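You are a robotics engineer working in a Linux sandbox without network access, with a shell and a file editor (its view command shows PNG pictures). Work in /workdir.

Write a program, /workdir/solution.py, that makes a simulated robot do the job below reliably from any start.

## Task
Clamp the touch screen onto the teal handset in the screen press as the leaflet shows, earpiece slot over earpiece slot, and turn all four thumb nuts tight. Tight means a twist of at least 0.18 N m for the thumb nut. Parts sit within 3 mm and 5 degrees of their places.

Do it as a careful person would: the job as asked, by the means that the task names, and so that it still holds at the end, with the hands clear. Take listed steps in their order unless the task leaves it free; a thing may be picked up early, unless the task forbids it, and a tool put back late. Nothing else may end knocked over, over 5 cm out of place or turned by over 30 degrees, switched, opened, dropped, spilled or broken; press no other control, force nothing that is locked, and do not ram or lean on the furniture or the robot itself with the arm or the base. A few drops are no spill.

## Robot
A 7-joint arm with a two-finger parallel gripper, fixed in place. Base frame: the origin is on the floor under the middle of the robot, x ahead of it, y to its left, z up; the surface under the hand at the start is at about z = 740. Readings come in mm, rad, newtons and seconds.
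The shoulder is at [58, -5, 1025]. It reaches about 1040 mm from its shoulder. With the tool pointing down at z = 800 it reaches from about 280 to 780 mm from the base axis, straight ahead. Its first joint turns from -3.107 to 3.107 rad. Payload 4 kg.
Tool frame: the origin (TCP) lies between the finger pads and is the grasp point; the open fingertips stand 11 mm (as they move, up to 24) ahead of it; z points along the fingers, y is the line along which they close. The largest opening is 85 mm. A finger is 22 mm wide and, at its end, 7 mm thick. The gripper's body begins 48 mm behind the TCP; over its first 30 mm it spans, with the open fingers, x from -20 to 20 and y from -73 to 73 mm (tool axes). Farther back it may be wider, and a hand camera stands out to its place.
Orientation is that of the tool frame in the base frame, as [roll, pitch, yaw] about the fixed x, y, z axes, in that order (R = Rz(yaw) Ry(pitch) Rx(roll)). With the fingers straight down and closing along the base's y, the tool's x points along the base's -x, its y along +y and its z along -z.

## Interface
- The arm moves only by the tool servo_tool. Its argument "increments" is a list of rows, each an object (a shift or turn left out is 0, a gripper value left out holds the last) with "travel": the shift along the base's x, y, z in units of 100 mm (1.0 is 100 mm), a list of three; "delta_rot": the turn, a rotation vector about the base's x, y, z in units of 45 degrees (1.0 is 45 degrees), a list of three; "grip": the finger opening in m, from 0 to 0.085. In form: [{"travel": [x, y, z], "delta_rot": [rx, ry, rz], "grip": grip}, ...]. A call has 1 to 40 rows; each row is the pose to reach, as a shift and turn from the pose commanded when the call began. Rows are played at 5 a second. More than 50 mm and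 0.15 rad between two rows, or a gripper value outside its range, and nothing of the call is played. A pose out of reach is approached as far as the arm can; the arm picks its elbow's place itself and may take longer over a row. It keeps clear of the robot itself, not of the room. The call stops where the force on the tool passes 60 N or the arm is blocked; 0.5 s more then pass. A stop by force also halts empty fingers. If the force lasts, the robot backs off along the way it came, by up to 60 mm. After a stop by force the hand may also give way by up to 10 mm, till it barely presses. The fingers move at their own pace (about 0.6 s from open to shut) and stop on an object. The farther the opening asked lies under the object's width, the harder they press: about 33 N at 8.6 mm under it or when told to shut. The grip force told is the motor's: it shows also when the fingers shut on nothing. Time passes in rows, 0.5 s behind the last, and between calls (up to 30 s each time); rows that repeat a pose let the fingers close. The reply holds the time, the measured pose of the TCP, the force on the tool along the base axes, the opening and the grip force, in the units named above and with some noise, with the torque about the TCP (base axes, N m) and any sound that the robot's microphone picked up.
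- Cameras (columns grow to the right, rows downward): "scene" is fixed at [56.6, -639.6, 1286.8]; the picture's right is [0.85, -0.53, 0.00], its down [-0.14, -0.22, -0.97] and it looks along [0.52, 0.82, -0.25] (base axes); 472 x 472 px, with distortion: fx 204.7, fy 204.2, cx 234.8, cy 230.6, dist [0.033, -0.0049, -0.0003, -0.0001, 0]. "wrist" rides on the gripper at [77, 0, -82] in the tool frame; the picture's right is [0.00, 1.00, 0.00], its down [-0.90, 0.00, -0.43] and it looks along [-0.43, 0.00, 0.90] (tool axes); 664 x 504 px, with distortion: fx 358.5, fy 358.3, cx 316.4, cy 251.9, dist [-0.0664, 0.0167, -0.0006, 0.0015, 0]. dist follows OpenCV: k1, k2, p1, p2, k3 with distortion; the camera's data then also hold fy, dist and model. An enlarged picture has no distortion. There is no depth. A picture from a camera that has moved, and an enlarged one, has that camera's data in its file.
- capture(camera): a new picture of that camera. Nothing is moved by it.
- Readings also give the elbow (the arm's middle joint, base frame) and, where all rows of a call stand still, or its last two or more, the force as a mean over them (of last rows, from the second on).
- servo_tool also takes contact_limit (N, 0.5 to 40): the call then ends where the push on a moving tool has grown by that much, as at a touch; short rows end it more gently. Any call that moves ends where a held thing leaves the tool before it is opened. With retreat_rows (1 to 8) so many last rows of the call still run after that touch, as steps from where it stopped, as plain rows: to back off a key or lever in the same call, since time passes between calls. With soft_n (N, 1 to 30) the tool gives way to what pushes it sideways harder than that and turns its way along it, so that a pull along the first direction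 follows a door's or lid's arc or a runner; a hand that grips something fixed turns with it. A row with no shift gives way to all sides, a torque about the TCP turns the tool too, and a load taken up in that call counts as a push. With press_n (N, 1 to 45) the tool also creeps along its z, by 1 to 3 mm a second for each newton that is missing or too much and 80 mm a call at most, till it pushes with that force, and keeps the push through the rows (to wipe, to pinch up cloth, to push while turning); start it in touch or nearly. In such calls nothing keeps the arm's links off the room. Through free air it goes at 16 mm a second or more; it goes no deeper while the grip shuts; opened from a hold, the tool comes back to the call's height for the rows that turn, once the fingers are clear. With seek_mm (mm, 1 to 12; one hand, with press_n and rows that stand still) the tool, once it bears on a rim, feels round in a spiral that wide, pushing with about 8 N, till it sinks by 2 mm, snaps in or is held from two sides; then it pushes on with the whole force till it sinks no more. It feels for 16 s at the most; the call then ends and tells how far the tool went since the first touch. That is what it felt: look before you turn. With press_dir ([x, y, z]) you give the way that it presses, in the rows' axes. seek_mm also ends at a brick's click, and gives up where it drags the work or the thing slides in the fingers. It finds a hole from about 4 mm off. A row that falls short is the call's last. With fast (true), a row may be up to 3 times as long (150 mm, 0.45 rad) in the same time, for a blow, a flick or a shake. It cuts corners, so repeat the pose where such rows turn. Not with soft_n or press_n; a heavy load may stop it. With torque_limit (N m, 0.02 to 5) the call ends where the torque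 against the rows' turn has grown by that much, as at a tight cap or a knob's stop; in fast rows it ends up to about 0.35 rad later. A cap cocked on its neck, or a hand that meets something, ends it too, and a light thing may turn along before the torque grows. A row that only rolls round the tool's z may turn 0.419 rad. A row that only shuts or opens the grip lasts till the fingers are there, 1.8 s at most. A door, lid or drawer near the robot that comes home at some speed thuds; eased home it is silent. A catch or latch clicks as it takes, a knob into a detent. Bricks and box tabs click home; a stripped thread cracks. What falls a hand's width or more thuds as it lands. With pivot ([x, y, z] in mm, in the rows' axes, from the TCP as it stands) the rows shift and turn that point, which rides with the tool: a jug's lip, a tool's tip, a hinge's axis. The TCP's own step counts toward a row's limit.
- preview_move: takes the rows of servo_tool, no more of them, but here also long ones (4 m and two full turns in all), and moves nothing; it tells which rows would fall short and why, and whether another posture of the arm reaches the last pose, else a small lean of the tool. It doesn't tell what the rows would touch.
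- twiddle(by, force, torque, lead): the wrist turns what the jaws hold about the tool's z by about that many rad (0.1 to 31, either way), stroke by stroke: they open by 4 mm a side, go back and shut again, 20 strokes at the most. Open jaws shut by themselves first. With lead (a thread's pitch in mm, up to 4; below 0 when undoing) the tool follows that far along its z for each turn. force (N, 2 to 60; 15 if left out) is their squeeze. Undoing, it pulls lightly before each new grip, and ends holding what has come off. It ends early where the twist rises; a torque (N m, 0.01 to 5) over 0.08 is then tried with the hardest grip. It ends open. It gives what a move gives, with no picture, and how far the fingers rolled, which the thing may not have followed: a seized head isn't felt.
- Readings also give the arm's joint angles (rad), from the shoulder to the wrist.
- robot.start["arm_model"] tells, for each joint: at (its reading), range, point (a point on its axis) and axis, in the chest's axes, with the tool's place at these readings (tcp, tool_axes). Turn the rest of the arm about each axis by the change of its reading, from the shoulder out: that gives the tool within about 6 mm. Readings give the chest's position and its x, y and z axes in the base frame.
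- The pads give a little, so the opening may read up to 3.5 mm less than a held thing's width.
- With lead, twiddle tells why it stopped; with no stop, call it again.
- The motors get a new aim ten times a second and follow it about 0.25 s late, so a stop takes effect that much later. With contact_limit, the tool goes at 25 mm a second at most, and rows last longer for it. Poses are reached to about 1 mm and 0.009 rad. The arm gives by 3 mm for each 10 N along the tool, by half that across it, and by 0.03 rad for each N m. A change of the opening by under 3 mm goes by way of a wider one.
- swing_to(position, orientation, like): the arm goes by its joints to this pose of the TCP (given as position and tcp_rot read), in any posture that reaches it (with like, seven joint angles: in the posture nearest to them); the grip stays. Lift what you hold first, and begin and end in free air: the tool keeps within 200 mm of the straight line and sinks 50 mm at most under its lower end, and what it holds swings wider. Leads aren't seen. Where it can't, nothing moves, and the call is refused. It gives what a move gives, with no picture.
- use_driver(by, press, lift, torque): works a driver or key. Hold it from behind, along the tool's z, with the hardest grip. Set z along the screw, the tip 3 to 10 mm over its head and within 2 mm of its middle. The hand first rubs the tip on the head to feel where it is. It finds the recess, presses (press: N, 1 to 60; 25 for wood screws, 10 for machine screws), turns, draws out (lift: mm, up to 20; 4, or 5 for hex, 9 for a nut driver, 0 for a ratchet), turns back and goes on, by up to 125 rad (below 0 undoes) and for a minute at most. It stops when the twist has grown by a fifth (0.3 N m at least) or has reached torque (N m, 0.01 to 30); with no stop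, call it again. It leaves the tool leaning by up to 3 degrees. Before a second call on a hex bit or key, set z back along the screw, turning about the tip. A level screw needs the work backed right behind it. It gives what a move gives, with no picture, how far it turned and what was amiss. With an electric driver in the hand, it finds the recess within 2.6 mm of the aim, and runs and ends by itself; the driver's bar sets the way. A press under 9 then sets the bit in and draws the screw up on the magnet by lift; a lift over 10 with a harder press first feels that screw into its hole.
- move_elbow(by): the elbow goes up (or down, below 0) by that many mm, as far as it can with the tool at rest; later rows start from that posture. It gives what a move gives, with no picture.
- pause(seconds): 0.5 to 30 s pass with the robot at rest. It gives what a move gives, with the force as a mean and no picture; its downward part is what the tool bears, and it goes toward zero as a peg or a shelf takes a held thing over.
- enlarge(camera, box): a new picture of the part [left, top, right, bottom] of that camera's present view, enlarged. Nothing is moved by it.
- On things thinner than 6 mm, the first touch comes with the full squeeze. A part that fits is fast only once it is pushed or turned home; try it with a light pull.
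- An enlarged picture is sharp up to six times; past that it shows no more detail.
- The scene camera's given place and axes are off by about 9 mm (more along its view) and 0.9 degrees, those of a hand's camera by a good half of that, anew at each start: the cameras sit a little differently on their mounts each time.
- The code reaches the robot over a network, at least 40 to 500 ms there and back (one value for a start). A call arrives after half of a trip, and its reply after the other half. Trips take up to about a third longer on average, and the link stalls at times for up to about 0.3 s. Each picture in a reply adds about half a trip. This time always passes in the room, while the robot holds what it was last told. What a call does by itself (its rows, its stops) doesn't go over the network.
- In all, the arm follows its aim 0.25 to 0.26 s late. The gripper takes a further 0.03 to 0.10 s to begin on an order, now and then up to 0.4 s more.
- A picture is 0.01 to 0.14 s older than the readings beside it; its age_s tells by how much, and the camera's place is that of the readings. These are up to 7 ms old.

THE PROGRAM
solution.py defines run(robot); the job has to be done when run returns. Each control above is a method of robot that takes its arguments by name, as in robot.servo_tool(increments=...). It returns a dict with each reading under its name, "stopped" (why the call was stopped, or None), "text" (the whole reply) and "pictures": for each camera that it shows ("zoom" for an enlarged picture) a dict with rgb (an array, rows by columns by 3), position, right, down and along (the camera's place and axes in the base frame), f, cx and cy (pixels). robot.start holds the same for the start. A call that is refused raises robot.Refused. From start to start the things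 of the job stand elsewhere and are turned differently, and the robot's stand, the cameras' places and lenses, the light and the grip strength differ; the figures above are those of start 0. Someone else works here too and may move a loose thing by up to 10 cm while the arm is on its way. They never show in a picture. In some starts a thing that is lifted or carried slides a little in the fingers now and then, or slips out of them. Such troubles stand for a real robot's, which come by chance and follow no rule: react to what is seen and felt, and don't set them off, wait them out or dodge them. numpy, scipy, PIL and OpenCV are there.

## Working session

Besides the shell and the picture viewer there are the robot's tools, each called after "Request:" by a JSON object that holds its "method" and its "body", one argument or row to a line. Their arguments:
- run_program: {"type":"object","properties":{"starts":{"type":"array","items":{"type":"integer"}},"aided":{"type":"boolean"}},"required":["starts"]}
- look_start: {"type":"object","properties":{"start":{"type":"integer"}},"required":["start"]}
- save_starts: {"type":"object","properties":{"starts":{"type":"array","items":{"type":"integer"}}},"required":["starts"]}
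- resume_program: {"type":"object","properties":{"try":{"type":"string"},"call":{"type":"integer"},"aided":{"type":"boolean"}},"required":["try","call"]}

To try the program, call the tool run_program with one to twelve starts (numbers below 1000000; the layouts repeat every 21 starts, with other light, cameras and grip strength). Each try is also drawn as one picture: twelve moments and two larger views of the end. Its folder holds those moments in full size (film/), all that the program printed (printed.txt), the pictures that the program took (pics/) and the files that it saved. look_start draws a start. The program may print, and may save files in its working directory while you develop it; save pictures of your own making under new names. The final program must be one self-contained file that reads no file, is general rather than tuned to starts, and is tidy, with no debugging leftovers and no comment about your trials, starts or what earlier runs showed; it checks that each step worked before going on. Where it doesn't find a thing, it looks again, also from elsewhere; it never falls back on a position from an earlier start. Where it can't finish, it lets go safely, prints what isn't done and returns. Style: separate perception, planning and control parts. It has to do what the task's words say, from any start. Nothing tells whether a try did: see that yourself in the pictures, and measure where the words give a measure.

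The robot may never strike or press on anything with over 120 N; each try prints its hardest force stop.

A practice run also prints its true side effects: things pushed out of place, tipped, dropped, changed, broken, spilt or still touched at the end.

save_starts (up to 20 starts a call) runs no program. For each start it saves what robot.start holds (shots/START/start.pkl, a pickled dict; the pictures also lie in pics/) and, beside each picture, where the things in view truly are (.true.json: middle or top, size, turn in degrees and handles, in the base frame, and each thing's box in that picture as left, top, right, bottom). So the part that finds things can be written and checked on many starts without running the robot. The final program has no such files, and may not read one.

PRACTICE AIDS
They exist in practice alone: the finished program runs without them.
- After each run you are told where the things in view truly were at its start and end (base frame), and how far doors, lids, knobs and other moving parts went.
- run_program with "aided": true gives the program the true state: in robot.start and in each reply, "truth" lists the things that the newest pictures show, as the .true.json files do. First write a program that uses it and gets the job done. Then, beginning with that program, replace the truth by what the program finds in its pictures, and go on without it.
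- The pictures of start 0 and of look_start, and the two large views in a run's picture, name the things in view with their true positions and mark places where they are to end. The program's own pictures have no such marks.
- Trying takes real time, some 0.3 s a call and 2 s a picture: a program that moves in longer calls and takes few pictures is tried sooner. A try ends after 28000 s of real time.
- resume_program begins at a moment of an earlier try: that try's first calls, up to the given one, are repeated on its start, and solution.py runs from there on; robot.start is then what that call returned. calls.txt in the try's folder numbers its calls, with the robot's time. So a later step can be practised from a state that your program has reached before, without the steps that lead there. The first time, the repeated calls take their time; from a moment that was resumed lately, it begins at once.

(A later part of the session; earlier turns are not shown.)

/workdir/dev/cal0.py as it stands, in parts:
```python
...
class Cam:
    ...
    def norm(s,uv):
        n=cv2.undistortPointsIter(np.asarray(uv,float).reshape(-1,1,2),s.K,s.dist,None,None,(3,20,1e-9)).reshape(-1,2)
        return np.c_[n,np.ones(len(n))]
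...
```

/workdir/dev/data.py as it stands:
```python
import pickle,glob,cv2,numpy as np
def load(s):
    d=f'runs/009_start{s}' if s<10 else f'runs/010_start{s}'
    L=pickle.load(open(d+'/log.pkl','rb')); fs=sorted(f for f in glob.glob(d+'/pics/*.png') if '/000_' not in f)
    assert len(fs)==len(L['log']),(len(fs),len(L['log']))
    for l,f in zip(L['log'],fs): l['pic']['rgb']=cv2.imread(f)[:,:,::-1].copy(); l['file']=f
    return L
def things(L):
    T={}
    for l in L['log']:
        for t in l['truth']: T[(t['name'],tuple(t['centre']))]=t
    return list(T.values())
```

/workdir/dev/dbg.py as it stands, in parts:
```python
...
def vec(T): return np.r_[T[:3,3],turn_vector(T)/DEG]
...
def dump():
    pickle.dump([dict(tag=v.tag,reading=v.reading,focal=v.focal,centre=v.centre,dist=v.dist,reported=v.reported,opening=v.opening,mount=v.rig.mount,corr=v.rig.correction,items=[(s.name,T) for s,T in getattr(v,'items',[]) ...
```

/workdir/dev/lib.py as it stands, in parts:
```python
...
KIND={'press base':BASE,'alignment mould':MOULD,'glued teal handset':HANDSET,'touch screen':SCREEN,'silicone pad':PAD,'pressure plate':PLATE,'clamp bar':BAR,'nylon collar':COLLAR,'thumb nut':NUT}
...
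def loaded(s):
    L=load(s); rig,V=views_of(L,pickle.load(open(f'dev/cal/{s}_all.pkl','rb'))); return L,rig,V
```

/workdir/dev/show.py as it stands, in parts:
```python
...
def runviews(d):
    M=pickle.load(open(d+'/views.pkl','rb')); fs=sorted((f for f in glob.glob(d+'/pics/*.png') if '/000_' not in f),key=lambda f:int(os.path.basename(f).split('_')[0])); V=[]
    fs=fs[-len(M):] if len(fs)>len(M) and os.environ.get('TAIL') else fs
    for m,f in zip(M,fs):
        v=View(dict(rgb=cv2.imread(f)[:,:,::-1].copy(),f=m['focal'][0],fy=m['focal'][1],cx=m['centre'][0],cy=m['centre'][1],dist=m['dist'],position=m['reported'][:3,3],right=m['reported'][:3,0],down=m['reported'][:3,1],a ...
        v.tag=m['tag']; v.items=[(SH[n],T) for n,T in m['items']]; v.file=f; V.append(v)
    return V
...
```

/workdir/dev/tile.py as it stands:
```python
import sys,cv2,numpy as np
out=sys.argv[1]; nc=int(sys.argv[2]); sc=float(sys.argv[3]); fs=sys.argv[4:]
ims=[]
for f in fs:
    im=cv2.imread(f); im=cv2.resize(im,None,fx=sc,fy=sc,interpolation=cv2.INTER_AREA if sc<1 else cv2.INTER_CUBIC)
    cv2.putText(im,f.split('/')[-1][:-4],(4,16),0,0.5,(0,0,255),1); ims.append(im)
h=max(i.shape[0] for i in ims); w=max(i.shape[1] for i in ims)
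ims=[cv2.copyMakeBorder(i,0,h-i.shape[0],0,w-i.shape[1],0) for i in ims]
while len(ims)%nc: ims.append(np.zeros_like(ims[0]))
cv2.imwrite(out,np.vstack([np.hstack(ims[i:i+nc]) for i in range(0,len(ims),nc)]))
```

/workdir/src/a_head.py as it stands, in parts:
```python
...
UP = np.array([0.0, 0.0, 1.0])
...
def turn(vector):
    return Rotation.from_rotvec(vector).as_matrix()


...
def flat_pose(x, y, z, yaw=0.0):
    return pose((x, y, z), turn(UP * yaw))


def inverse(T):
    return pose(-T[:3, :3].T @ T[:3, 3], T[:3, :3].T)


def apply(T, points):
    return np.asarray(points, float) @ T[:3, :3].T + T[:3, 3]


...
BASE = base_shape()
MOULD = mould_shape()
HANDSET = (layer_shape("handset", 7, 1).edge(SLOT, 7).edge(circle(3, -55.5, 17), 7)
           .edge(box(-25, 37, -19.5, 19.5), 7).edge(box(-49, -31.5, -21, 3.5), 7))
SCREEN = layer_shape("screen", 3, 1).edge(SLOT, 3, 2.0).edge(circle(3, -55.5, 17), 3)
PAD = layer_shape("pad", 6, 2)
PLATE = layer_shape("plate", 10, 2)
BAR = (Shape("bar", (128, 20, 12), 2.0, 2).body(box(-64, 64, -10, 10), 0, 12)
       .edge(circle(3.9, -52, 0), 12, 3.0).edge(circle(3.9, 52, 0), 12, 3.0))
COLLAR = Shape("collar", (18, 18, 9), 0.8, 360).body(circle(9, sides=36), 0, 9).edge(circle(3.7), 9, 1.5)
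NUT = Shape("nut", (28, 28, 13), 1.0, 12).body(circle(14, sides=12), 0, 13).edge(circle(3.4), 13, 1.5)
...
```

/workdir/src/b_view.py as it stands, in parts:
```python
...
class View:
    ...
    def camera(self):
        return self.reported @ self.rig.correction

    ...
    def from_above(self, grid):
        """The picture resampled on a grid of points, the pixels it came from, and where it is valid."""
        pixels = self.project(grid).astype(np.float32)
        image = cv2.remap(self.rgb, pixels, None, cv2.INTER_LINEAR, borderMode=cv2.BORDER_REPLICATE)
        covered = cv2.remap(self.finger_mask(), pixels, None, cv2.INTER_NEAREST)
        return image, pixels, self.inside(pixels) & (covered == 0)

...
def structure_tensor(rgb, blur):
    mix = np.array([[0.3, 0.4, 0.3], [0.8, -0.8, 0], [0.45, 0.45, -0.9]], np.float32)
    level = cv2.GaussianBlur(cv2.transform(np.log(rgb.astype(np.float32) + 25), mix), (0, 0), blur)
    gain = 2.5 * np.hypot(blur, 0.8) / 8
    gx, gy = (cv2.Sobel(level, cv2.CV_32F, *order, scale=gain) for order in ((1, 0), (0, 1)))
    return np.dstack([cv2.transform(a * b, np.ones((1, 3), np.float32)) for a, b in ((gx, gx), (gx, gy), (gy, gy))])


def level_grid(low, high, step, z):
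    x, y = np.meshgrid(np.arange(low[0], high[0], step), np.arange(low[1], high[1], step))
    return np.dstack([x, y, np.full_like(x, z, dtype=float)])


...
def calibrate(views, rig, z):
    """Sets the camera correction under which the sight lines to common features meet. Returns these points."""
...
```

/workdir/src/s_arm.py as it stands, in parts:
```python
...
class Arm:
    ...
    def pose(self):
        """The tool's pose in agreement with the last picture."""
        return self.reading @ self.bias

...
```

Request:
{"method": "run_program", "body": {
  "starts": [0,2,4,11,13,19]
}}

```text
start 0: the program ran to its end; ended at 89 s after 58 calls; force stops 0; side effects: none; picture: runs/012_start0/film.png
truly, at the start (base frame, mm): press base middle [586.0, 355.0, 779.0], turned -92.0 degrees; alignment mould middle [677.0, 125.0, 759.0], turned 175.0 degrees; glued teal handset middle [491.0, 620.0, 756.0], turned -92.0 degrees; touch screen middle [408.0, 623.0, 754.0], turned -92.0 degrees; silicone pad middle [657.0, 613.0, 756.0], turned -92.0 degrees; pressure plate middle [574.0, 616.0, 758.0], turned -92.0 degrees; clamp bar middle [421.0, 287.0, 746.0], turned -62.0 degrees; clamp bar middle [459.0, 93.0, 751.0], turned 89.0 degrees; nylon collar middle [415.0, -132.0, 744.0], turned -102.0 degrees; nylon collar middle [538.0, -2.0, 749.0], turned 169.0 degrees; nylon collar middle [474.0, 209.0, 748.0], turned 121.0 degrees; nylon collar middle [773.0, 235.0, 744.0], turned 27.0 degrees; thumb nut middle [529.0, -81.0, 746.0], turned 172.0 degrees; thumb nut middle [582.0, -84.0, 746.0], turned 135.0 degrees; thumb nut middle [664.0, -39.0, 751.0], turned 37.0 degrees; thumb nut middle [720.0, 17.0, 746.0], turned -144.0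 degrees
truly, at the end (base frame, mm): press base middle [586.0, 355.0, 779.0], turned -92.0 degrees; alignment mould middle [677.0, 125.0, 759.0], turned 175.0 degrees; glued teal handset middle [491.0, 620.0, 756.0], turned -92.0 degrees; touch screen middle [408.0, 623.0, 754.0], turned -92.0 degrees; silicone pad middle [657.0, 613.0, 756.0], turned -92.0 degrees; pressure plate middle [574.0, 616.0, 758.0], turned -92.0 degrees; clamp bar middle [421.0, 287.0, 746.0], turned -62.0 degrees; clamp bar middle [459.0, 93.0, 751.0], turned 89.0 degrees; nylon collar middle [415.0, -132.0, 744.0], turned -102.0 degrees; nylon collar middle [474.0, 209.0, 748.0], turned 121.0 degrees; thumb nut middle [529.0, -81.0, 746.0], turned 172.0 degrees; thumb nut middle [582.0, -84.0, 746.0], turned 135.0 degrees; thumb nut middle [664.0, -39.0, 751.0], turned 37.0 degrees; thumb nut middle [720.0, 17.0, 746.0], turned -144.0 degrees; clamp parts board middle [525.0, 80.0, 742.0], turned -90.0 degrees; layer parts board middle [526.0, 618.0, 746.0], turned -92.0 degrees

start 2: the program ran to its end; ended at 75 s after 57 calls; force stops 0; side effects: none; picture: runs/012_start2/film.png
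truly, at the start (base frame, mm): press base middle [388.0, 457.0, 779.0], turned 134.0 degrees; alignment mould middle [656.0, 269.0, 759.0], turned 123.0 degrees; glued teal handset middle [95.0, 594.0, 756.0], turned -54.0 degrees; touch screen middle [28.0, 545.0, 754.0], turned -54.0 degrees; silicone pad middle [229.0, 692.0, 756.0], turned -54.0 degrees; pressure plate middle [162.0, 643.0, 758.0], turned -54.0 degrees; clamp bar middle [230.0, 347.0, 746.0], turned 27.0 degrees; clamp bar middle [362.0, 215.0, 751.0], turned 73.0 degrees; nylon collar middle [360.0, 115.0, 744.0], turned 77.0 degrees; nylon collar middle [441.0, 71.0, 748.0], turned 15.0 degrees; nylon collar middle [431.0, 318.0, 744.0], turned -134.0 degrees; nylon collar middle [552.0, 390.0, 749.0], turned 121.0 degrees; thumb nut middle [279.0, 197.0, 746.0], turned -133.0 degrees; thumb nut middle [516.0, 17.0, 747.0], turned 167.0 degrees; thumb nut middle [586.0, 446.0, 746.0], turned 11.0 degrees; thumb nut middle [581.0, 39.0, 746.0], turned -29.0 degrees
truly, at the end (base frame, mm): press base middle [388.0, 457.0, 779.0], turned 134.0 degrees; alignment mould middle [656.0, 269.0, 759.0], turned 123.0 degrees; glued teal handset middle [95.0, 594.0, 756.0], turned -54.0 degrees; touch screen middle [28.0, 545.0, 754.0], turned -54.0 degrees; silicone pad middle [229.0, 692.0, 756.0], turned -54.0 degrees; pressure plate middle [162.0, 643.0, 758.0], turned -54.0 degrees; clamp bar middle [230.0, 347.0, 746.0], turned 27.0 degrees; clamp bar middle [362.0, 215.0, 751.0], turned 73.0 degrees; nylon collar middle [360.0, 115.0, 744.0], turned 77.0 degrees; nylon collar middle [441.0, 71.0, 748.0], turned 15.0 degrees; nylon collar middle [431.0, 318.0, 744.0], turned -134.0 degrees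; nylon collar middle [552.0, 390.0, 749.0], turned 121.0 degrees; thumb nut middle [279.0, 197.0, 746.0], turned -133.0 degrees; thumb nut middle [516.0, 17.0, 747.0], turned 167.0 degrees; thumb nut middle [581.0, 39.0, 746.0], turned -29.0 degrees; clamp parts board middle [527.0, 216.0, 742.0], turned -45.0 degrees

start 4: the program ran to its end; ended at 97 s after 56 calls; force stops 0; side effects: none; picture: runs/012_start4/film.png
truly, at the start (base frame, mm): press base middle [344.0, 442.0, 779.0], turned -1.0 degrees; alignment mould middle [712.0, 419.0, 758.0], turned 157.0 degrees; glued teal handset middle [161.0, 674.0, 756.0], turned -42.0 degrees; touch screen middle [106.0, 612.0, 754.0], turned -42.0 degrees; silicone pad middle [271.0, 798.0, 756.0], turned -42.0 degrees; pressure plate middle [216.0, 736.0, 758.0], turned -42.0 degrees; clamp bar middle [470.0, 303.0, 751.0], turned 115.0 degrees; clamp bar middle [584.0, 526.0, 750.0], turned -44.0 degrees; nylon collar middle [552.0, 361.0, 749.0], turned -105.0 degrees; nylon collar middle [680.0, 168.0, 744.0], turned -91.0 degrees; nylon collar middle [689.0, 316.0, 749.0], turned -133.0 degrees; nylon collar middle [454.0, 173.0, 744.0], turned -43.0 degrees; thumb nut middle [610.0, 338.0, 751.0], turned -85.0 degrees; thumb nut middle [610.0, 268.0, 751.0], turned 138.0 degrees; thumb nut middle [518.0, 250.0, 751.0], turned 87.0 degrees; thumb nut middle [553.0, 192.0, 751.0], turned -28.0 degrees
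truly, at the end (base frame, mm): press base middle [344.0, 442.0, 779.0], turned -1.0 degrees; alignment mould middle [712.0, 419.0, 758.0], turned 157.0 degrees; glued teal handset middle [161.0, 674.0, 756.0], turned -42.0 degrees; touch screen middle [106.0, 612.0, 754.0], turned -42.0 degrees; silicone pad middle [271.0, 798.0, 756.0], turned -42.0 degrees; pressure plate middle [216.0, 736.0, 758.0], turned -42.0 degrees; clamp bar middle [470.0, 303.0, 751.0], turned 115.0 degrees; clamp bar middle [584.0, 526.0, 750.0], turned -44.0 degrees; nylon collar middle [552.0, 361.0, 749.0], turned -105.0 degrees; nylon collar middle [689.0, 316.0, 749.0], turned -133.0 degrees; nylon collar middle [454.0, 173.0, 744.0], turned -43.0 degrees; thumb nut middle [610.0, 338.0, 751.0], turned -85.0 degrees; thumb nut middle [610.0, 268.0, 751.0], turned 138.0 degrees; thumb nut middle [518.0, 250.0, 751.0], turned 87.0 degrees; thumb nut middle [553.0, 192.0, 751.0], turned -28.0 degrees; clamp parts board middle [563.0, 321.0, 742.0], turned -45.0 degrees

start 11: the program ran to its end; ended at 93 s after 58 calls; force stops 0; side effects: none; picture: runs/012_start11/film.png
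truly, at the start (base frame, mm): press base middle [554.0, 439.0, 779.0], turned 123.0 degrees; alignment mould middle [813.0, 241.0, 758.0], turned 147.0 degrees; glued teal handset middle [233.0, 537.0, 756.0], turned -45.0 degrees; touch screen middle [175.0, 479.0, 754.0], turned -45.0 degrees; silicone pad middle [351.0, 655.0, 756.0], turned -45.0 degrees; pressure plate middle [292.0, 596.0, 758.0], turned -45.0 degrees; clamp bar middle [546.0, -7.0, 746.0], turned -139.0 degrees; clamp bar middle [318.0, 334.0, 746.0], turned -166.0 degrees; nylon collar middle [740.0, 134.0, 749.0], turned 17.0 degrees; nylon collar middle [656.0, 122.0, 749.0], turned 176.0 degrees; nylon collar middle [754.0, 183.0, 749.0], turned 122.0 degrees; nylon collar middle [603.0, 284.0, 749.0], turned -66.0 degrees; thumb nut middle [450.0, 275.0, 746.0], turned -143.0 degrees; thumb nut middle [653.0, -13.0, 746.0], turned 59.0 degrees; thumb nut middle [709.0, -33.0, 746.0], turned 129.0 degrees; thumb nut middle [640.0, 236.0, 751.0], turned -128.0 degrees
truly, at the end (base frame, mm): press base middle [554.0, 439.0, 779.0], turned 123.0 degrees; alignment mould middle [813.0, 241.0, 758.0], turned 147.0 degrees; glued teal handset middle [233.0, 537.0, 756.0], turned -45.0 degrees; touch screen middle [175.0, 479.0, 754.0], turned -45.0 degrees; silicone pad middle [351.0, 655.0, 756.0], turned -45.0 degrees; pressure plate middle [292.0, 596.0, 758.0], turned -45.0 degrees; clamp bar middle [546.0, -7.0, 746.0], turned -139.0 degrees; clamp bar middle [318.0, 334.0, 746.0], turned -166.0 degrees; nylon collar middle [656.0, 122.0, 749.0], turned 176.0 degrees; nylon collar middle [603.0, 284.0, 749.0], turned -66.0 degrees; thumb nut middle [450.0, 275.0, 746.0], turned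 -143.0 degrees; thumb nut middle [653.0, -13.0, 746.0], turned 59.0 degrees; thumb nut middle [709.0, -33.0, 746.0], turned 129.0 degrees; thumb nut middle [640.0, 236.0, 751.0], turned -128.0 degrees; clamp parts board middle [633.0, 180.0, 742.0], turned -45.0 degrees; layer parts board middle [258.0, 562.0, 746.0], turned -45.0 degrees

start 13: the program ran to its end; ended at 80 s after 59 calls; force stops 0; side effects: none; picture: runs/012_start13/film.png
truly, at the start (base frame, mm): press base middle [423.0, 572.0, 779.0], turned -105.0 degrees; alignment mould middle [646.0, 405.0, 759.0], turned -45.0 degrees; glued teal handset middle [146.0, 682.0, 756.0], turned -38.0 degrees; touch screen middle [95.0, 617.0, 754.0], turned -38.0 degrees; silicone pad middle [247.0, 814.0, 756.0], turned -38.0 degrees; pressure plate middle [196.0, 748.0, 758.0], turned -38.0 degrees; clamp bar middle [548.0, 377.0, 751.0], turned -162.0 degrees; clamp bar middle [459.0, 265.0, 751.0], turned -20.0 degrees; nylon collar middle [384.0, 382.0, 744.0], turned 60.0 degrees; nylon collar middle [696.0, 218.0, 744.0], turned -100.0 degrees; nylon collar middle [342.0, 428.0, 744.0], turned -70.0 degrees; nylon collar middle [631.0, 568.0, 744.0], turned -2.0 degrees; thumb nut middle [560.0, 135.0, 749.0], turned -135.0 degrees; thumb nut middle [569.0, 268.0, 751.0], turned 110.0 degrees; thumb nut middle [723.0, 299.0, 749.0], turned 141.0 degrees; thumb nut middle [455.0, 153.0, 746.0], turned -137.0 degrees
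truly, at the end (base frame, mm): press base middle [423.0, 572.0, 779.0], turned -105.0 degrees; alignment mould middle [646.0, 405.0, 759.0], turned -45.0 degrees; glued teal handset middle [146.0, 682.0, 756.0], turned -38.0 degrees; touch screen middle [95.0, 617.0, 754.0], turned -38.0 degrees; silicone pad middle [247.0, 814.0, 756.0], turned -38.0 degrees; pressure plate middle [196.0, 748.0, 758.0], turned -38.0 degrees; clamp bar middle [548.0, 377.0, 751.0], turned -162.0 degrees; clamp bar middle [459.0, 265.0, 751.0], turned -20.0 degrees; nylon collar middle [384.0, 382.0, 744.0], turned 60.0 degrees; nylon collar middle [342.0, 428.0, 744.0], turned -70.0 degrees; thumb nut middle [560.0, 135.0, 749.0], turned -135.0 degrees; thumb nut middle [569.0, 268.0, 751.0], turned 110.0 degrees; thumb nut middle [455.0, 153.0, 746.0], turned -137.0 degrees; clamp parts board middle [562.0, 322.0, 742.0], turned -45.0 degrees; orange cloth middle [806.0, 494.0, 757.0], its own corners [[813.0, 462.0, 741.0], [878.0, 439.0, 741.0], [863.0, 465.0, 767.0], [811.0, 479.0, 800.0]], 16% lying open

start 19: the program ran to its end; ended at 106 s after 60 calls; force stops 0; side effects: none; picture: runs/012_start19/film.png
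truly, at the start (base frame, mm): press base middle [386.0, 545.0, 779.0], turned 128.0 degrees; alignment mould middle [575.0, 335.0, 759.0], turned -45.0 degrees; glued teal handset middle [87.0, 612.0, 756.0], turned -39.0 degrees; touch screen middle [34.0, 547.0, 754.0], turned -39.0 degrees; silicone pad middle [192.0, 740.0, 756.0], turned -39.0 degrees; pressure plate middle [139.0, 676.0, 758.0], turned -39.0 degrees; clamp bar middle [467.0, 319.0, 751.0], turned -135.0 degrees; clamp bar middle [329.0, 185.0, 751.0], turned 28.0 degrees; nylon collar middle [518.0, 446.0, 749.0], turned -26.0 degrees; nylon collar middle [657.0, 236.0, 749.0], turned 164.0 degrees; nylon collar middle [576.0, 465.0, 744.0], turned 17.0 degrees; nylon collar middle [449.0, 234.0, 749.0], turned -39.0 degrees; thumb nut middle [258.0, 352.0, 746.0], turned -176.0 degrees; thumb nut middle [574.0, 28.0, 746.0], turned -177.0 degrees; thumb nut middle [557.0, 128.0, 747.0], turned 171.0 degrees; thumb nut middle [374.0, 317.0, 750.0], turned 29.0 degrees
truly, at the end (base frame, mm): press base middle [386.0, 545.0, 779.0], turned 128.0 degrees; alignment mould middle [575.0, 335.0, 759.0], turned -45.0 degrees; glued teal handset middle [87.0, 612.0, 756.0], turned -39.0 degrees; touch screen middle [34.0, 547.0, 754.0], turned -39.0 degrees; silicone pad middle [192.0, 740.0, 756.0], turned -39.0 degrees; pressure plate middle [139.0, 676.0, 758.0], turned -39.0 degrees; clamp bar middle [467.0, 319.0, 751.0], turned -135.0 degrees; clamp bar middle [329.0, 185.0, 751.0], turned 28.0 degrees; nylon collar middle [518.0, 446.0, 749.0], turned -26.0 degrees; nylon collar middle [657.0, 236.0, 749.0], turned 164.0 degrees; nylon collar middle [576.0, 465.0, 744.0], turned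 17.0 degrees; nylon collar middle [449.0, 234.0, 749.0], turned -39.0 degrees; thumb nut middle [258.0, 352.0, 746.0], turned -176.0 degrees; thumb nut middle [557.0, 128.0, 747.0], turned 171.0 degrees; thumb nut middle [374.0, 317.0, 750.0], turned 29.0 degrees; clamp parts board middle [491.0, 251.0, 742.0], turned -45.0 degrees
```

```bash
cd /workdir && cat > dev/tcal2.py <<'E'
from show import *
import functools
top_features_=top_features
cache={}
def tf(view,z):
    if id(view) not in cache: cache[id(view)]=top_features_(view,z)
    return cache[id(view)]
calibrate.__globals__['top_features']=tf
for s in map(int,sys.argv[1:]):
    V=runviews(f'runs/012_start{s}'); rig=V[0].rig; cache.clear()
    for v in V: v.rig=rig
    t=time.time(); [tf(v,748) for v in V]; print('features',time.time()-t,[len(cache[id(v)][0]) if cache[id(v)] else 0 for v in V])
    for name in ('ABCO','ABC','ABO','AB','CO','O','BC'):
        vs=[v for v in V if v.tag in name]
        rig.correction=pose(); t=time.time(); P=calibrate(vs,rig,748)
        h,e=np.histogram(P[:,2],np.arange(730,770,0.1)); h=ndimage.gaussian_filter1d(h*1.0,4); pk=[(round(float(e[i]+.05),1),int(h[i]*25)) for i in range(1,len(h)-1) if h[i]>=h[i-1] and h[i]>h[i+1] and h[i]>0.25*h.max()]
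        if name=='ABCO': ref=rig.correction.copy(); pickle.dump(ref,open(f'dev/cal/{s}_ABCO.pkl','wb'))
        g=apply(inverse(rig.mount),[0,0,20.])
        print(s,'%-5s'%name,len(P),vec(rig.correction),'grasp err',rig.mount[:3,:3]@(apply(rig.correction,g)-apply(ref,g)),pk,round(time.time()-t,1),flush=True)
    old=pickle.load(open(f'dev/cal/{s}_all.pkl','rb')); print('   old',vec(old),rig.mount[:3,:3]@(apply(old,g)-apply(ref,g)))
E
export OMP_NUM_THREADS=1; (python3 dev/tcal2.py 0 2 4 > /tmp/o1 &  python3 dev/tcal2.py 11 13 19 > /tmp/o2; wait); cat /tmp/o1 /tmp/o2
```

```text
features 11.055691719055176 [911, 932, 1247, 1389, 922, 1146, 570, 722, 1000, 1226, 1500, 1191, 692, 464, 547, 798, 701, 877, 828, 784, 988, 726, 804, 999, 916, 790, 797]
0 ABCO  6935 [-0.99 -3.22  7.1  -2.18  0.35  4.08] grasp err [0. 0. 0.] [(740.4, 6795)] 6.9
0 ABC   1953 [-0.85 -2.98  6.75 -2.26 -0.11  3.74] grasp err [-0.08  0.09 -0.42] [(741.1, 1679), (746.0, 443)] 3.6
0 ABO   4743 [-0.99 -3.29  7.2  -2.25  0.48  4.15] grasp err [0.01 0.01 0.12] [(740.4, 4370)] 4.5
0 AB    1006 [ 0.08 -3.41  9.93 -1.31 -0.62  4.7 ] grasp err [-0.96  0.93  2.7 ] [(737.5, 785), (757.7, 207)] 2.3
0 CO    3506 [-0.81 -3.12  6.85 -1.82 -0.42  4.02] grasp err [ 0.05  0.08 -0.24] [(740.4, 3439)] 1.8
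0 O     2092 [-0.87 -3.34  7.45 -2.13  0.46  1.59] grasp err [-0.04  0.2   0.37] [(740.4, 1827), (756.6, 474)] 0.7
0 BC    635 [ 1.26 -0.61 -1.22 -1.71 -0.55  6.71] grasp err [ 1.28  2.06 -8.6 ] [(750.1, 622), (755.3, 168)] 1.3
   old [-1.12 -2.89  7.18 -1.65  0.23  3.86] [-0.28 -0.14 -0.03]
features 8.908573865890503 [734, 705, 1143, 1067, 869, 589, 420, 614, 1500, 1398, 643, 644, 715, 595, 484, 555, 676, 667, 660, 448, 391, 435, 532, 567, 554, 452, 531]
2 ABCO  4465 [-1.13 -1.2   7.29  2.03  2.11 -4.45] grasp err [0. 0. 0.] [(740.4, 2847), (745.3, 1752)] 3.7
2 ABC   1605 [-0.74 -1.08  7.12  2.03  1.12 -4.79] grasp err [-0.04  0.28 -0.2 ] [(740.6, 1052), (745.8, 555)] 2.8
2 ABO   2935 [-1.18 -1.15  6.74  1.71  2.   -4.38] grasp err [ 0.16 -0.07 -0.54] [(740.7, 2059), (745.6, 882)] 2.5
2 AB    826 [-2.83  1.05 -0.98  1.77  1.62 -7.43] grasp err [ 1.5  -1.7  -8.45] [(750.1, 514), (755.2, 202)] 1.2
2 CO    1922 [-1.03 -0.87  7.38  3.56  1.58 -4.4 ] grasp err [-0.18  0.04  0.06] [(740.6, 1345), (745.1, 860)] 0.7
2 O     1100 [-0.84 -0.59  5.32  3.01 -0.36 -0.17] grasp err [ 0.4  -0.13 -1.96] [(740.7, 916), (745.1, 322)] 0.2
2 BC    383 [-2.28 -1.96 12.11  4.88  1.82 -6.51] grasp err [-1.09 -1.12  4.91] [(734.5, 318), (739.5, 183)] 0.9
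   old [-1.04 -0.78  6.58  2.42  1.52 -4.51] [-0.03  0.01 -0.78]
features 8.822916507720947 [599, 540, 565, 575, 458, 461, 332, 392, 761, 495, 514, 463, 559, 560, 373, 421, 445, 438, 460, 328, 309, 378, 394, 344, 358, 292, 390]
4 ABCO  3072 [ 0.08  2.36 19.38 -3.51  2.71  3.48] grasp err [0. 0. 0.] [(740.2, 1103), (745.2, 2275)] 1.8
4 ABC   1078 [ 0.28  2.77 19.54 -2.34  2.27  3.44] grasp err [-0.32  0.15  0.06] [(740.1, 705), (745.0, 485)] 1.0
4 ABO   2226 [ 0.07  2.25 19.21 -3.91  2.76  3.72] grasp err [ 0.13 -0.01 -0.14] [(740.5, 831), (745.4, 1438)] 1.0
4 AB    662 [-0.36  3.27 16.74 -2.89  2.27  2.64] grasp err [ 0.38 -0.47 -2.73] [(743.3, 507), (748.4, 190)] 0.5
4 CO    1333 [ 0.27  2.08 19.25 -4.72  1.74  3.42] grasp err [ 0.19  0.07 -0.09] [(745.2, 1412)] 0.4
4 O     849 [ 0.23  2.35 18.31 -4.18  3.14 -1.18] grasp err [ 0.4   0.32 -1.01] [(745.2, 725)] 0.1
4 BC    328 [-0.86  1.83 23.66 -1.78  2.72  2.11] grasp err [-1.19 -0.91  4.22] [(735.5, 278), (740.3, 150)] 0.4
   old [-0.03  2.41 19.   -3.85  2.84  3.58] [ 0.08 -0.1  -0.4 ]
features 11.468445062637329 [786, 920, 1003, 865, 586, 514, 210, 554, 1198, 1500, 952, 848, 766, 991, 702, 519, 777, 654, 734, 697, 705, 639, 723, 642, 683, 712, 669]
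11 ABCO  6396 [ -1.61  -3.73   2.15 -17.6  -11.29   2.08] grasp err [0. 0. 0.] [(740.2, 5002), (745.5, 1341)] 4.9
11 ABC   2040 [ -1.54  -3.77   1.64 -18.21 -11.51   2.06] grasp err [ 0.19  0.04 -0.5 ] [(741.1, 924), (746.1, 1032)] 2.6
11 ABO   4470 [ -1.66  -3.76   2.38 -17.57 -11.05   2.17] grasp err [-0.07 -0.02  0.22] [(740.0, 3802)] 3.0
11 AB    1075 [  0.44  -5.63  10.   -17.2  -11.69   4.84] grasp err [-1.63  1.94  7.93] [(731.3, 505), (736.4, 363)] 1.2
11 CO    3010 [ -1.53  -3.81   2.36 -17.7  -11.52   1.42] grasp err [-0.03  0.08  0.21] [(740.1, 3111)] 1.1
11 O     1915 [ -1.63  -3.59   1.3  -17.64 -11.17   1.88] grasp err [ 0.24  0.   -0.83] [(739.9, 2176)] 0.4
11 BC    682 [  3.48   1.91 -17.85 -17.95 -12.06   9.21] grasp err [  3.52   4.79 -20.51] [(763.7, 339), (768.6, 424)] 1.0
   old [ -1.38  -3.78   2.33 -17.52 -11.71   2.02] [-0.03  0.18  0.19]
features 8.714383602142334 [567, 551, 578, 523, 415, 353, 295, 391, 643, 545, 491, 466, 485, 540, 358, 410, 477, 426, 419, 385, 480, 344, 365, 516, 444, 341, 456]
13 ABCO  4185 [ 0.8  -2.98 -1.39 -1.08  0.15 -4.44] grasp err [0. 0. 0.] [(740.4, 1509), (745.6, 2759)] 2.0
13 ABC   1251 [ 0.73 -3.04 -1.4  -1.08  0.44 -4.31] grasp err [ 0.05 -0.04  0.02] [(740.7, 589), (745.6, 497)] 1.0
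13 ABO   2885 [ 0.77 -2.94 -1.4  -0.95  0.25 -4.5 ] grasp err [-0.02 -0.03 -0.01] [(740.3, 1047), (745.6, 1714)] 1.3
13 AB    697 [ 2.83 -5.18  6.39 -1.17 -0.01 -1.55] grasp err [-1.39  1.92  7.96] [(731.7, 349), (737.0, 198), (751.9, 93)] 0.5
13 CO    1891 [ 0.84 -3.33 -1.35 -2.41  0.01 -4.41] grasp err [0.15 0.02 0.08] [(740.1, 639), (745.6, 1521)] 0.6
13 O     1097 [ 0.65 -2.99 -2.64 -2.08  1.05 -6.21] grasp err [ 0.44  0.01 -1.2 ] [(740.0, 417), (745.4, 813)] 0.2
13 BC    420 [ 3.03 -0.53 -9.21 -0.7  -0.57 -1.34] grasp err [ 1.21  2.07 -8.08] [(749.7, 240), (754.8, 207)] 0.5
   old [ 0.68 -2.92 -1.86 -1.18  0.38 -4.61] [ 0.13 -0.09 -0.46]
features 9.068513870239258 [892, 768, 1033, 1479, 1105, 971, 731, 1204, 1500, 1473, 781, 769, 992, 852, 676, 613, 930, 962, 953, 722, 804, 639, 820, 761, 845, 724, 712]
19 ABCO  6008 [ -2.96  -2.05 -18.5    1.33  -8.72  -6.15] grasp err [0. 0. 0.] [(740.3, 2622), (745.4, 3767)] 7.4
19 ABC   1819 [ -2.53  -2.35 -18.46   0.49  -9.69  -6.16] grasp err [0.17 0.32 0.1 ] [(740.1, 1171), (745.5, 617)] 4.2
19 ABO   3863 [ -3.    -2.08 -18.4    1.2   -8.63  -6.04] grasp err [-0.03 -0.03  0.09] [(740.3, 1577), (745.3, 2018)] 4.0
19 AB    907 [ -2.89  -1.93 -19.34   0.73  -9.47  -6.7 ] grasp err [ 0.19 -0.   -0.85] [(741.1, 565), (746.5, 166)] 1.8
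19 CO    3039 [ -2.73  -1.63 -19.22   2.45  -9.74  -6.39] grasp err [ 0.03  0.12 -0.75] [(740.7, 1112), (745.6, 2383)] 1.4
19 O     1615 [ -2.71  -1.52 -20.41   2.08 -10.14  -4.81] grasp err [ 0.41  0.05 -1.9 ] [(740.6, 577), (745.4, 1153)] 0.4
19 BC    563 [-5.12 -4.   -9.69  3.97 -9.1  -9.53] grasp err [-1.76 -2.11  9.  ] [(734.6, 291), (745.9, 87)] 1.3
   old [ -3.08  -1.96 -18.86   1.14  -8.42  -6.55] [ 0.05 -0.08 -0.38]
```

```bash
cd /workdir && cat > src/d_find.py <<'E'


class Mosaic:
    """Views fused into one picture from above, at the height of the parts' tops."""

    STEP = 1.5

    def __init__(self, views, low, high, z):
        self.low, self.z = np.array(low, float), z
        grid = level_grid(low, high, self.STEP, z)
        colour, total = np.zeros(grid.shape, np.float32), np.full(grid.shape[:2], 1e-9, np.float32)
        edges = np.zeros(grid.shape[:2], np.complex64)
        for view in views:
            image, _, valid = view.from_above(grid)
            sight = view.camera[:3, 3] - grid
            distance = np.linalg.norm(sight, axis=2)
            fade = np.minimum(cv2.distanceTransform(valid.astype(np.uint8), cv2.DIST_L1, 3) / 10, 1)
            weight = (fade * (sight[..., 2] / distance) ** 6 * (300 / distance) ** 2).astype(np.float32)
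            xx, xy, yy = np.moveaxis(structure_tensor(image, 0.8), 2, 0)
            strength = np.sqrt(xx + yy)
            edges += weight * (xx - yy + 2j * xy) / (strength * (strength + 0.15) + 1e-6)
            colour += weight[..., None] * image
            total += weight
        self.colour, self.edges, self.seen = colour / total[..., None], edges / total, total > 0.01

    def cells(self, points):
        cells = np.rint((np.asarray(points)[..., :2] - self.low) / self.STEP).astype(int)
        return np.clip(cells[..., 1], 0, self.seen.shape[0] - 1), np.clip(cells[..., 0], 0, self.seen.shape[1] - 1)

    def candidates(self, shape, count):
        """The flat poses at which the outline of a shape's top matches best, with their scores."""
        top = np.abs(shape.points[:, 2] - shape.size[2]) < 1
        size = [fft.next_fast_len(n) for n in self.seen.shape]
        spectrum = fft.fft2(ndimage.gaussian_filter(self.edges * self.seen, 0.7), size)
        steps = 1 if shape.symmetry > 2 else int(shape.radius * 1.6 / shape.symmetry)
        best, angles = np.zeros(size, np.float32), np.zeros(size, np.float32)
        for yaw in np.arange(steps) * 2 * np.pi / shape.symmetry / steps:
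            R = turn(UP * yaw)
            cells = np.rint(shape.points[top] @ R.T / self.STEP).astype(int)
            tangents = shape.tangents[top] @ R.T
            template = np.zeros(size, np.complex64)
            np.add.at(template, (cells[:, 1], cells[:, 0]),
                      -shape.weights[top] * (tangents[:, 0] + 1j * tangents[:, 1]) ** 2)
            score = fft.ifft2(spectrum * np.conj(fft.fft2(template))).real / shape.weights[top].sum()
            angles[score > best] = yaw
            best = np.maximum(best, score)
        rows, columns = np.nonzero((best == ndimage.maximum_filter(best, 11)) & (best > 0.05))
        order = np.argsort(-best[rows, columns])[:count]
        return [(flat_pose(*(self.low + self.STEP * np.array([c, r])), self.z - shape.size[2], angles[r, c]), best[r, c])
                for r, c in zip(rows[order], columns[order])]
E
cat > dev/tmos.py <<'E'
from lib import *
for s in map(int,sys.argv[1:]):
    L,rig,V=loaded(s); t=time.time(); M=Mosaic(V[:12],(-130,-380),(950,950),755); t1=time.time()-t
    TH=[t for t in things(L) if t['name'] in KIND]; out=[]
    im=M.colour[:,:,::-1].astype(np.uint8).copy()
    for sh in (BASE,MOULD,HANDSET,SCREEN,PAD,PLATE,BAR,COLLAR,NUT):
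        C=M.candidates(sh,60); ranks=[]
        for th in TH:
            if KIND[th['name']] is sh:
                k=[i for i,(T,sc) in enumerate(C) if np.linalg.norm(T[:2,3]-th['centre'][:2])<8]
                ranks.append('%d(%.2f)'%(k[0],C[k[0]][1]) if k else 'MISS')
        out.append(sh.name+' '+','.join(ranks))
    print(s,'%.1f %.1f'%(t1,time.time()-t-t1) if 0 else '',' | '.join(out),flush=True)
    pickle.dump(M.__dict__,open(f'/tmp/mos{s}.pkl','wb'))
    cv2.imwrite(f'view/mos{s}.png',im[::-1]); cv2.imwrite(f'view/edg{s}.png',(np.abs(M.edges)*300).clip(0,255)[::-1])
E
export OMP_NUM_THREADS=1; time (python3 dev/tmos.py 0 1 2 3 4 5 6 7 8 9 > /tmp/o1 &  python3 dev/tmos.py 10 11 12 13 14 15 16 17 18 19 > /tmp/o2; wait); cat /tmp/o1 /tmp/o2; python3 dev/tile.py view/a.png 3 0.88 view/mos{0,13,9}.png view/edg{0,13,9}.png
```

```text
0  base 0(0.59) | mould 0(0.50) | handset 0(0.63) | screen 1(0.60) | pad 0(0.73) | plate 2(0.64) | bar 0(0.61),1(0.53) | collar 2(0.55),0(0.70),1(0.60),3(0.41) | nut 3(0.62),0(0.66),1(0.65),2(0.64)
1  base 0(0.62) | mould 0(0.49) | handset 0(0.66) | screen 1(0.57) | pad 1(0.71) | plate 2(0.60) | bar 1(0.59),0(0.65) | collar 3(0.44),1(0.71),2(0.70),0(0.73) | nut 3(0.64),1(0.68),2(0.65),0(0.70)
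2  base 0(0.62) | mould 0(0.50) | handset 0(0.61) | screen 1(0.59) | pad 0(0.72) | plate 3(0.59) | bar 0(0.62),1(0.55) | collar 2(0.46),6(0.39),1(0.60),0(0.70) | nut 3(0.58),2(0.61),1(0.63),0(0.64)
3  base 0(0.61) | mould 0(0.39) | handset 0(0.63) | screen 1(0.61) | pad 0(0.74) | plate 3(0.61) | bar 0(0.47),1(0.46) | collar 2(0.47),3(0.46),0(0.67),1(0.55) | nut 1(0.70),0(0.72),2(0.68),3(0.64)
4  base 0(0.60) | mould 0(0.46) | handset 0(0.62) | screen 1(0.61) | pad 1(0.71) | plate 3(0.59) | bar 0(0.50),1(0.48) | collar 1(0.67),3(0.46),0(0.69),2(0.55) | nut 2(0.67),0(0.67),3(0.66),1(0.67)
5  base 0(0.61) | mould 0(0.51) | handset 0(0.64) | screen 1(0.60) | pad 1(0.71) | plate 2(0.62) | bar 0(0.61),1(0.54) | collar 3(0.50),1(0.72),2(0.71),0(0.72) | nut 0(0.69),3(0.66),1(0.67),2(0.67)
6  base 0(0.58) | mould 0(0.38) | handset 0(0.65) | screen 1(0.59) | pad 0(0.75) | plate 2(0.63) | bar 1(0.45),0(0.56) | collar 0(0.71),1(0.67),2(0.66),3(0.56) | nut 3(0.62),2(0.62),0(0.66),1(0.62)
7  base 0(0.64) | mould 0(0.50) | handset 0(0.63) | screen 1(0.60) | pad 0(0.74) | plate 3(0.59) | bar 0(0.51),1(0.50) | collar 4(0.45),1(0.54),3(0.51),0(0.70) | nut 0(0.73),2(0.67),1(0.71),3(0.64)
8  base 0(0.61) | mould 0(0.47) | handset 0(0.63) | screen 1(0.60) | pad 0(0.71) | plate 3(0.57) | bar 0(0.49),1(0.49) | collar 2(0.70),1(0.70),0(0.72),3(0.57) | nut 0(0.71),1(0.64),3(0.63),2(0.63)
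9  base 0(0.62) | mould 0(0.42) | handset 0(0.60) | screen 1(0.60) | pad 0(0.72) | plate 3(0.59) | bar 1(0.49),0(0.56) | collar 3(0.47),1(0.53),2(0.51),0(0.69) | nut 1(0.69),0(0.70),3(0.55),2(0.64)
10  base 0(0.59) | mould 0(0.47) | handset 0(0.63) | screen 1(0.58) | pad 0(0.72) | plate 3(0.60) | bar 1(0.48),0(0.58) | collar 0(0.69),1(0.62),4(0.46),3(0.47) | nut 0(0.68),3(0.60),2(0.66),1(0.66)
11  base 0(0.65) | mould 0(0.46) | handset 0(0.62) | screen 1(0.59) | pad 0(0.75) | plate 2(0.62) | bar 1(0.58),0(0.59) | collar 3(0.67),1(0.72),2(0.69),0(0.72) | nut 1(0.67),3(0.64),2(0.65),0(0.69)
12  base 0(0.62) | mould 0(0.53) | handset 0(0.62) | screen 0(0.63) | pad 0(0.74) | plate 3(0.60) | bar 1(0.48),0(0.60) | collar 2(0.49),0(0.69),3(0.40),1(0.58) | nut 2(0.64),1(0.65),0(0.67),3(0.60)
13  base 0(0.60) | mould 0(0.50) | handset 0(0.60) | screen 1(0.59) | pad 1(0.68) | plate 3(0.57) | bar 1(0.44),0(0.46) | collar 3(0.49),0(0.55),4(0.48),2(0.50) | nut 2(0.56),0(0.68),1(0.63),3(0.55)
14  base 0(0.65) | mould 0(0.49) | handset 0(0.64) | screen 1(0.63) | pad 1(0.72) | plate 3(0.54) | bar 1(0.47),0(0.62) | collar 1(0.53),0(0.62),3(0.51),2(0.52) | nut 0(0.70),3(0.62),1(0.69),2(0.67)
15  base 0(0.63) | mould 0(0.51) | handset 0(0.61) | screen 1(0.59) | pad 0(0.75) | plate 3(0.60) | bar 0(0.61),1(0.61) | collar 1(0.65),11(0.38),0(0.71),5(0.43) | nut 2(0.56),3(0.53),0(0.71),1(0.66)
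16  base 0(0.63) | mould 0(0.52) | handset 0(0.62) | screen 1(0.58) | pad 0(0.74) | plate 3(0.58) | bar 1(0.52),0(0.55) | collar 1(0.58),0(0.72),2(0.47),3(0.47) | nut 0(0.68),3(0.63),1(0.67),2(0.64)
17  base 0(0.62) | mould 0(0.44) | handset 0(0.62) | screen 1(0.62) | pad 0(0.75) | plate 2(0.64) | bar 1(0.49),0(0.56) | collar 2(0.69),3(0.48),1(0.70),0(0.71) | nut 2(0.63),0(0.73),3(0.43),1(0.69)
18  base 0(0.63) | mould 0(0.47) | handset 0(0.61) | screen 1(0.58) | pad 0(0.72) | plate 2(0.59) | bar 1(0.51),0(0.53) | collar 2(0.70),1(0.71),0(0.72),3(0.62) | nut 3(0.65),0(0.65),2(0.65),1(0.65)
19  base 0(0.61) | mould 0(0.51) | handset 0(0.63) | screen 1(0.59) | pad 0(0.73) | plate 2(0.62) | bar 1(0.44),0(0.58) | collar 1(0.68),7(0.38),2(0.44),0(0.68) | nut 0(0.70),1(0.66),3(0.65),2(0.65)[ WARN:0@8.762] global loadsave.cpp:1063 imwrite_ Unsupported depth image for selected encoder is fallbacked to CV_8U.
[ WARN:0@9.141] global loadsave.cpp:1063 imwrite_ Unsupported depth image for selected encoder is fallbacked to CV_8U.

real	1m33.441s
user	2m53.340s
sys	0m3.768s
```

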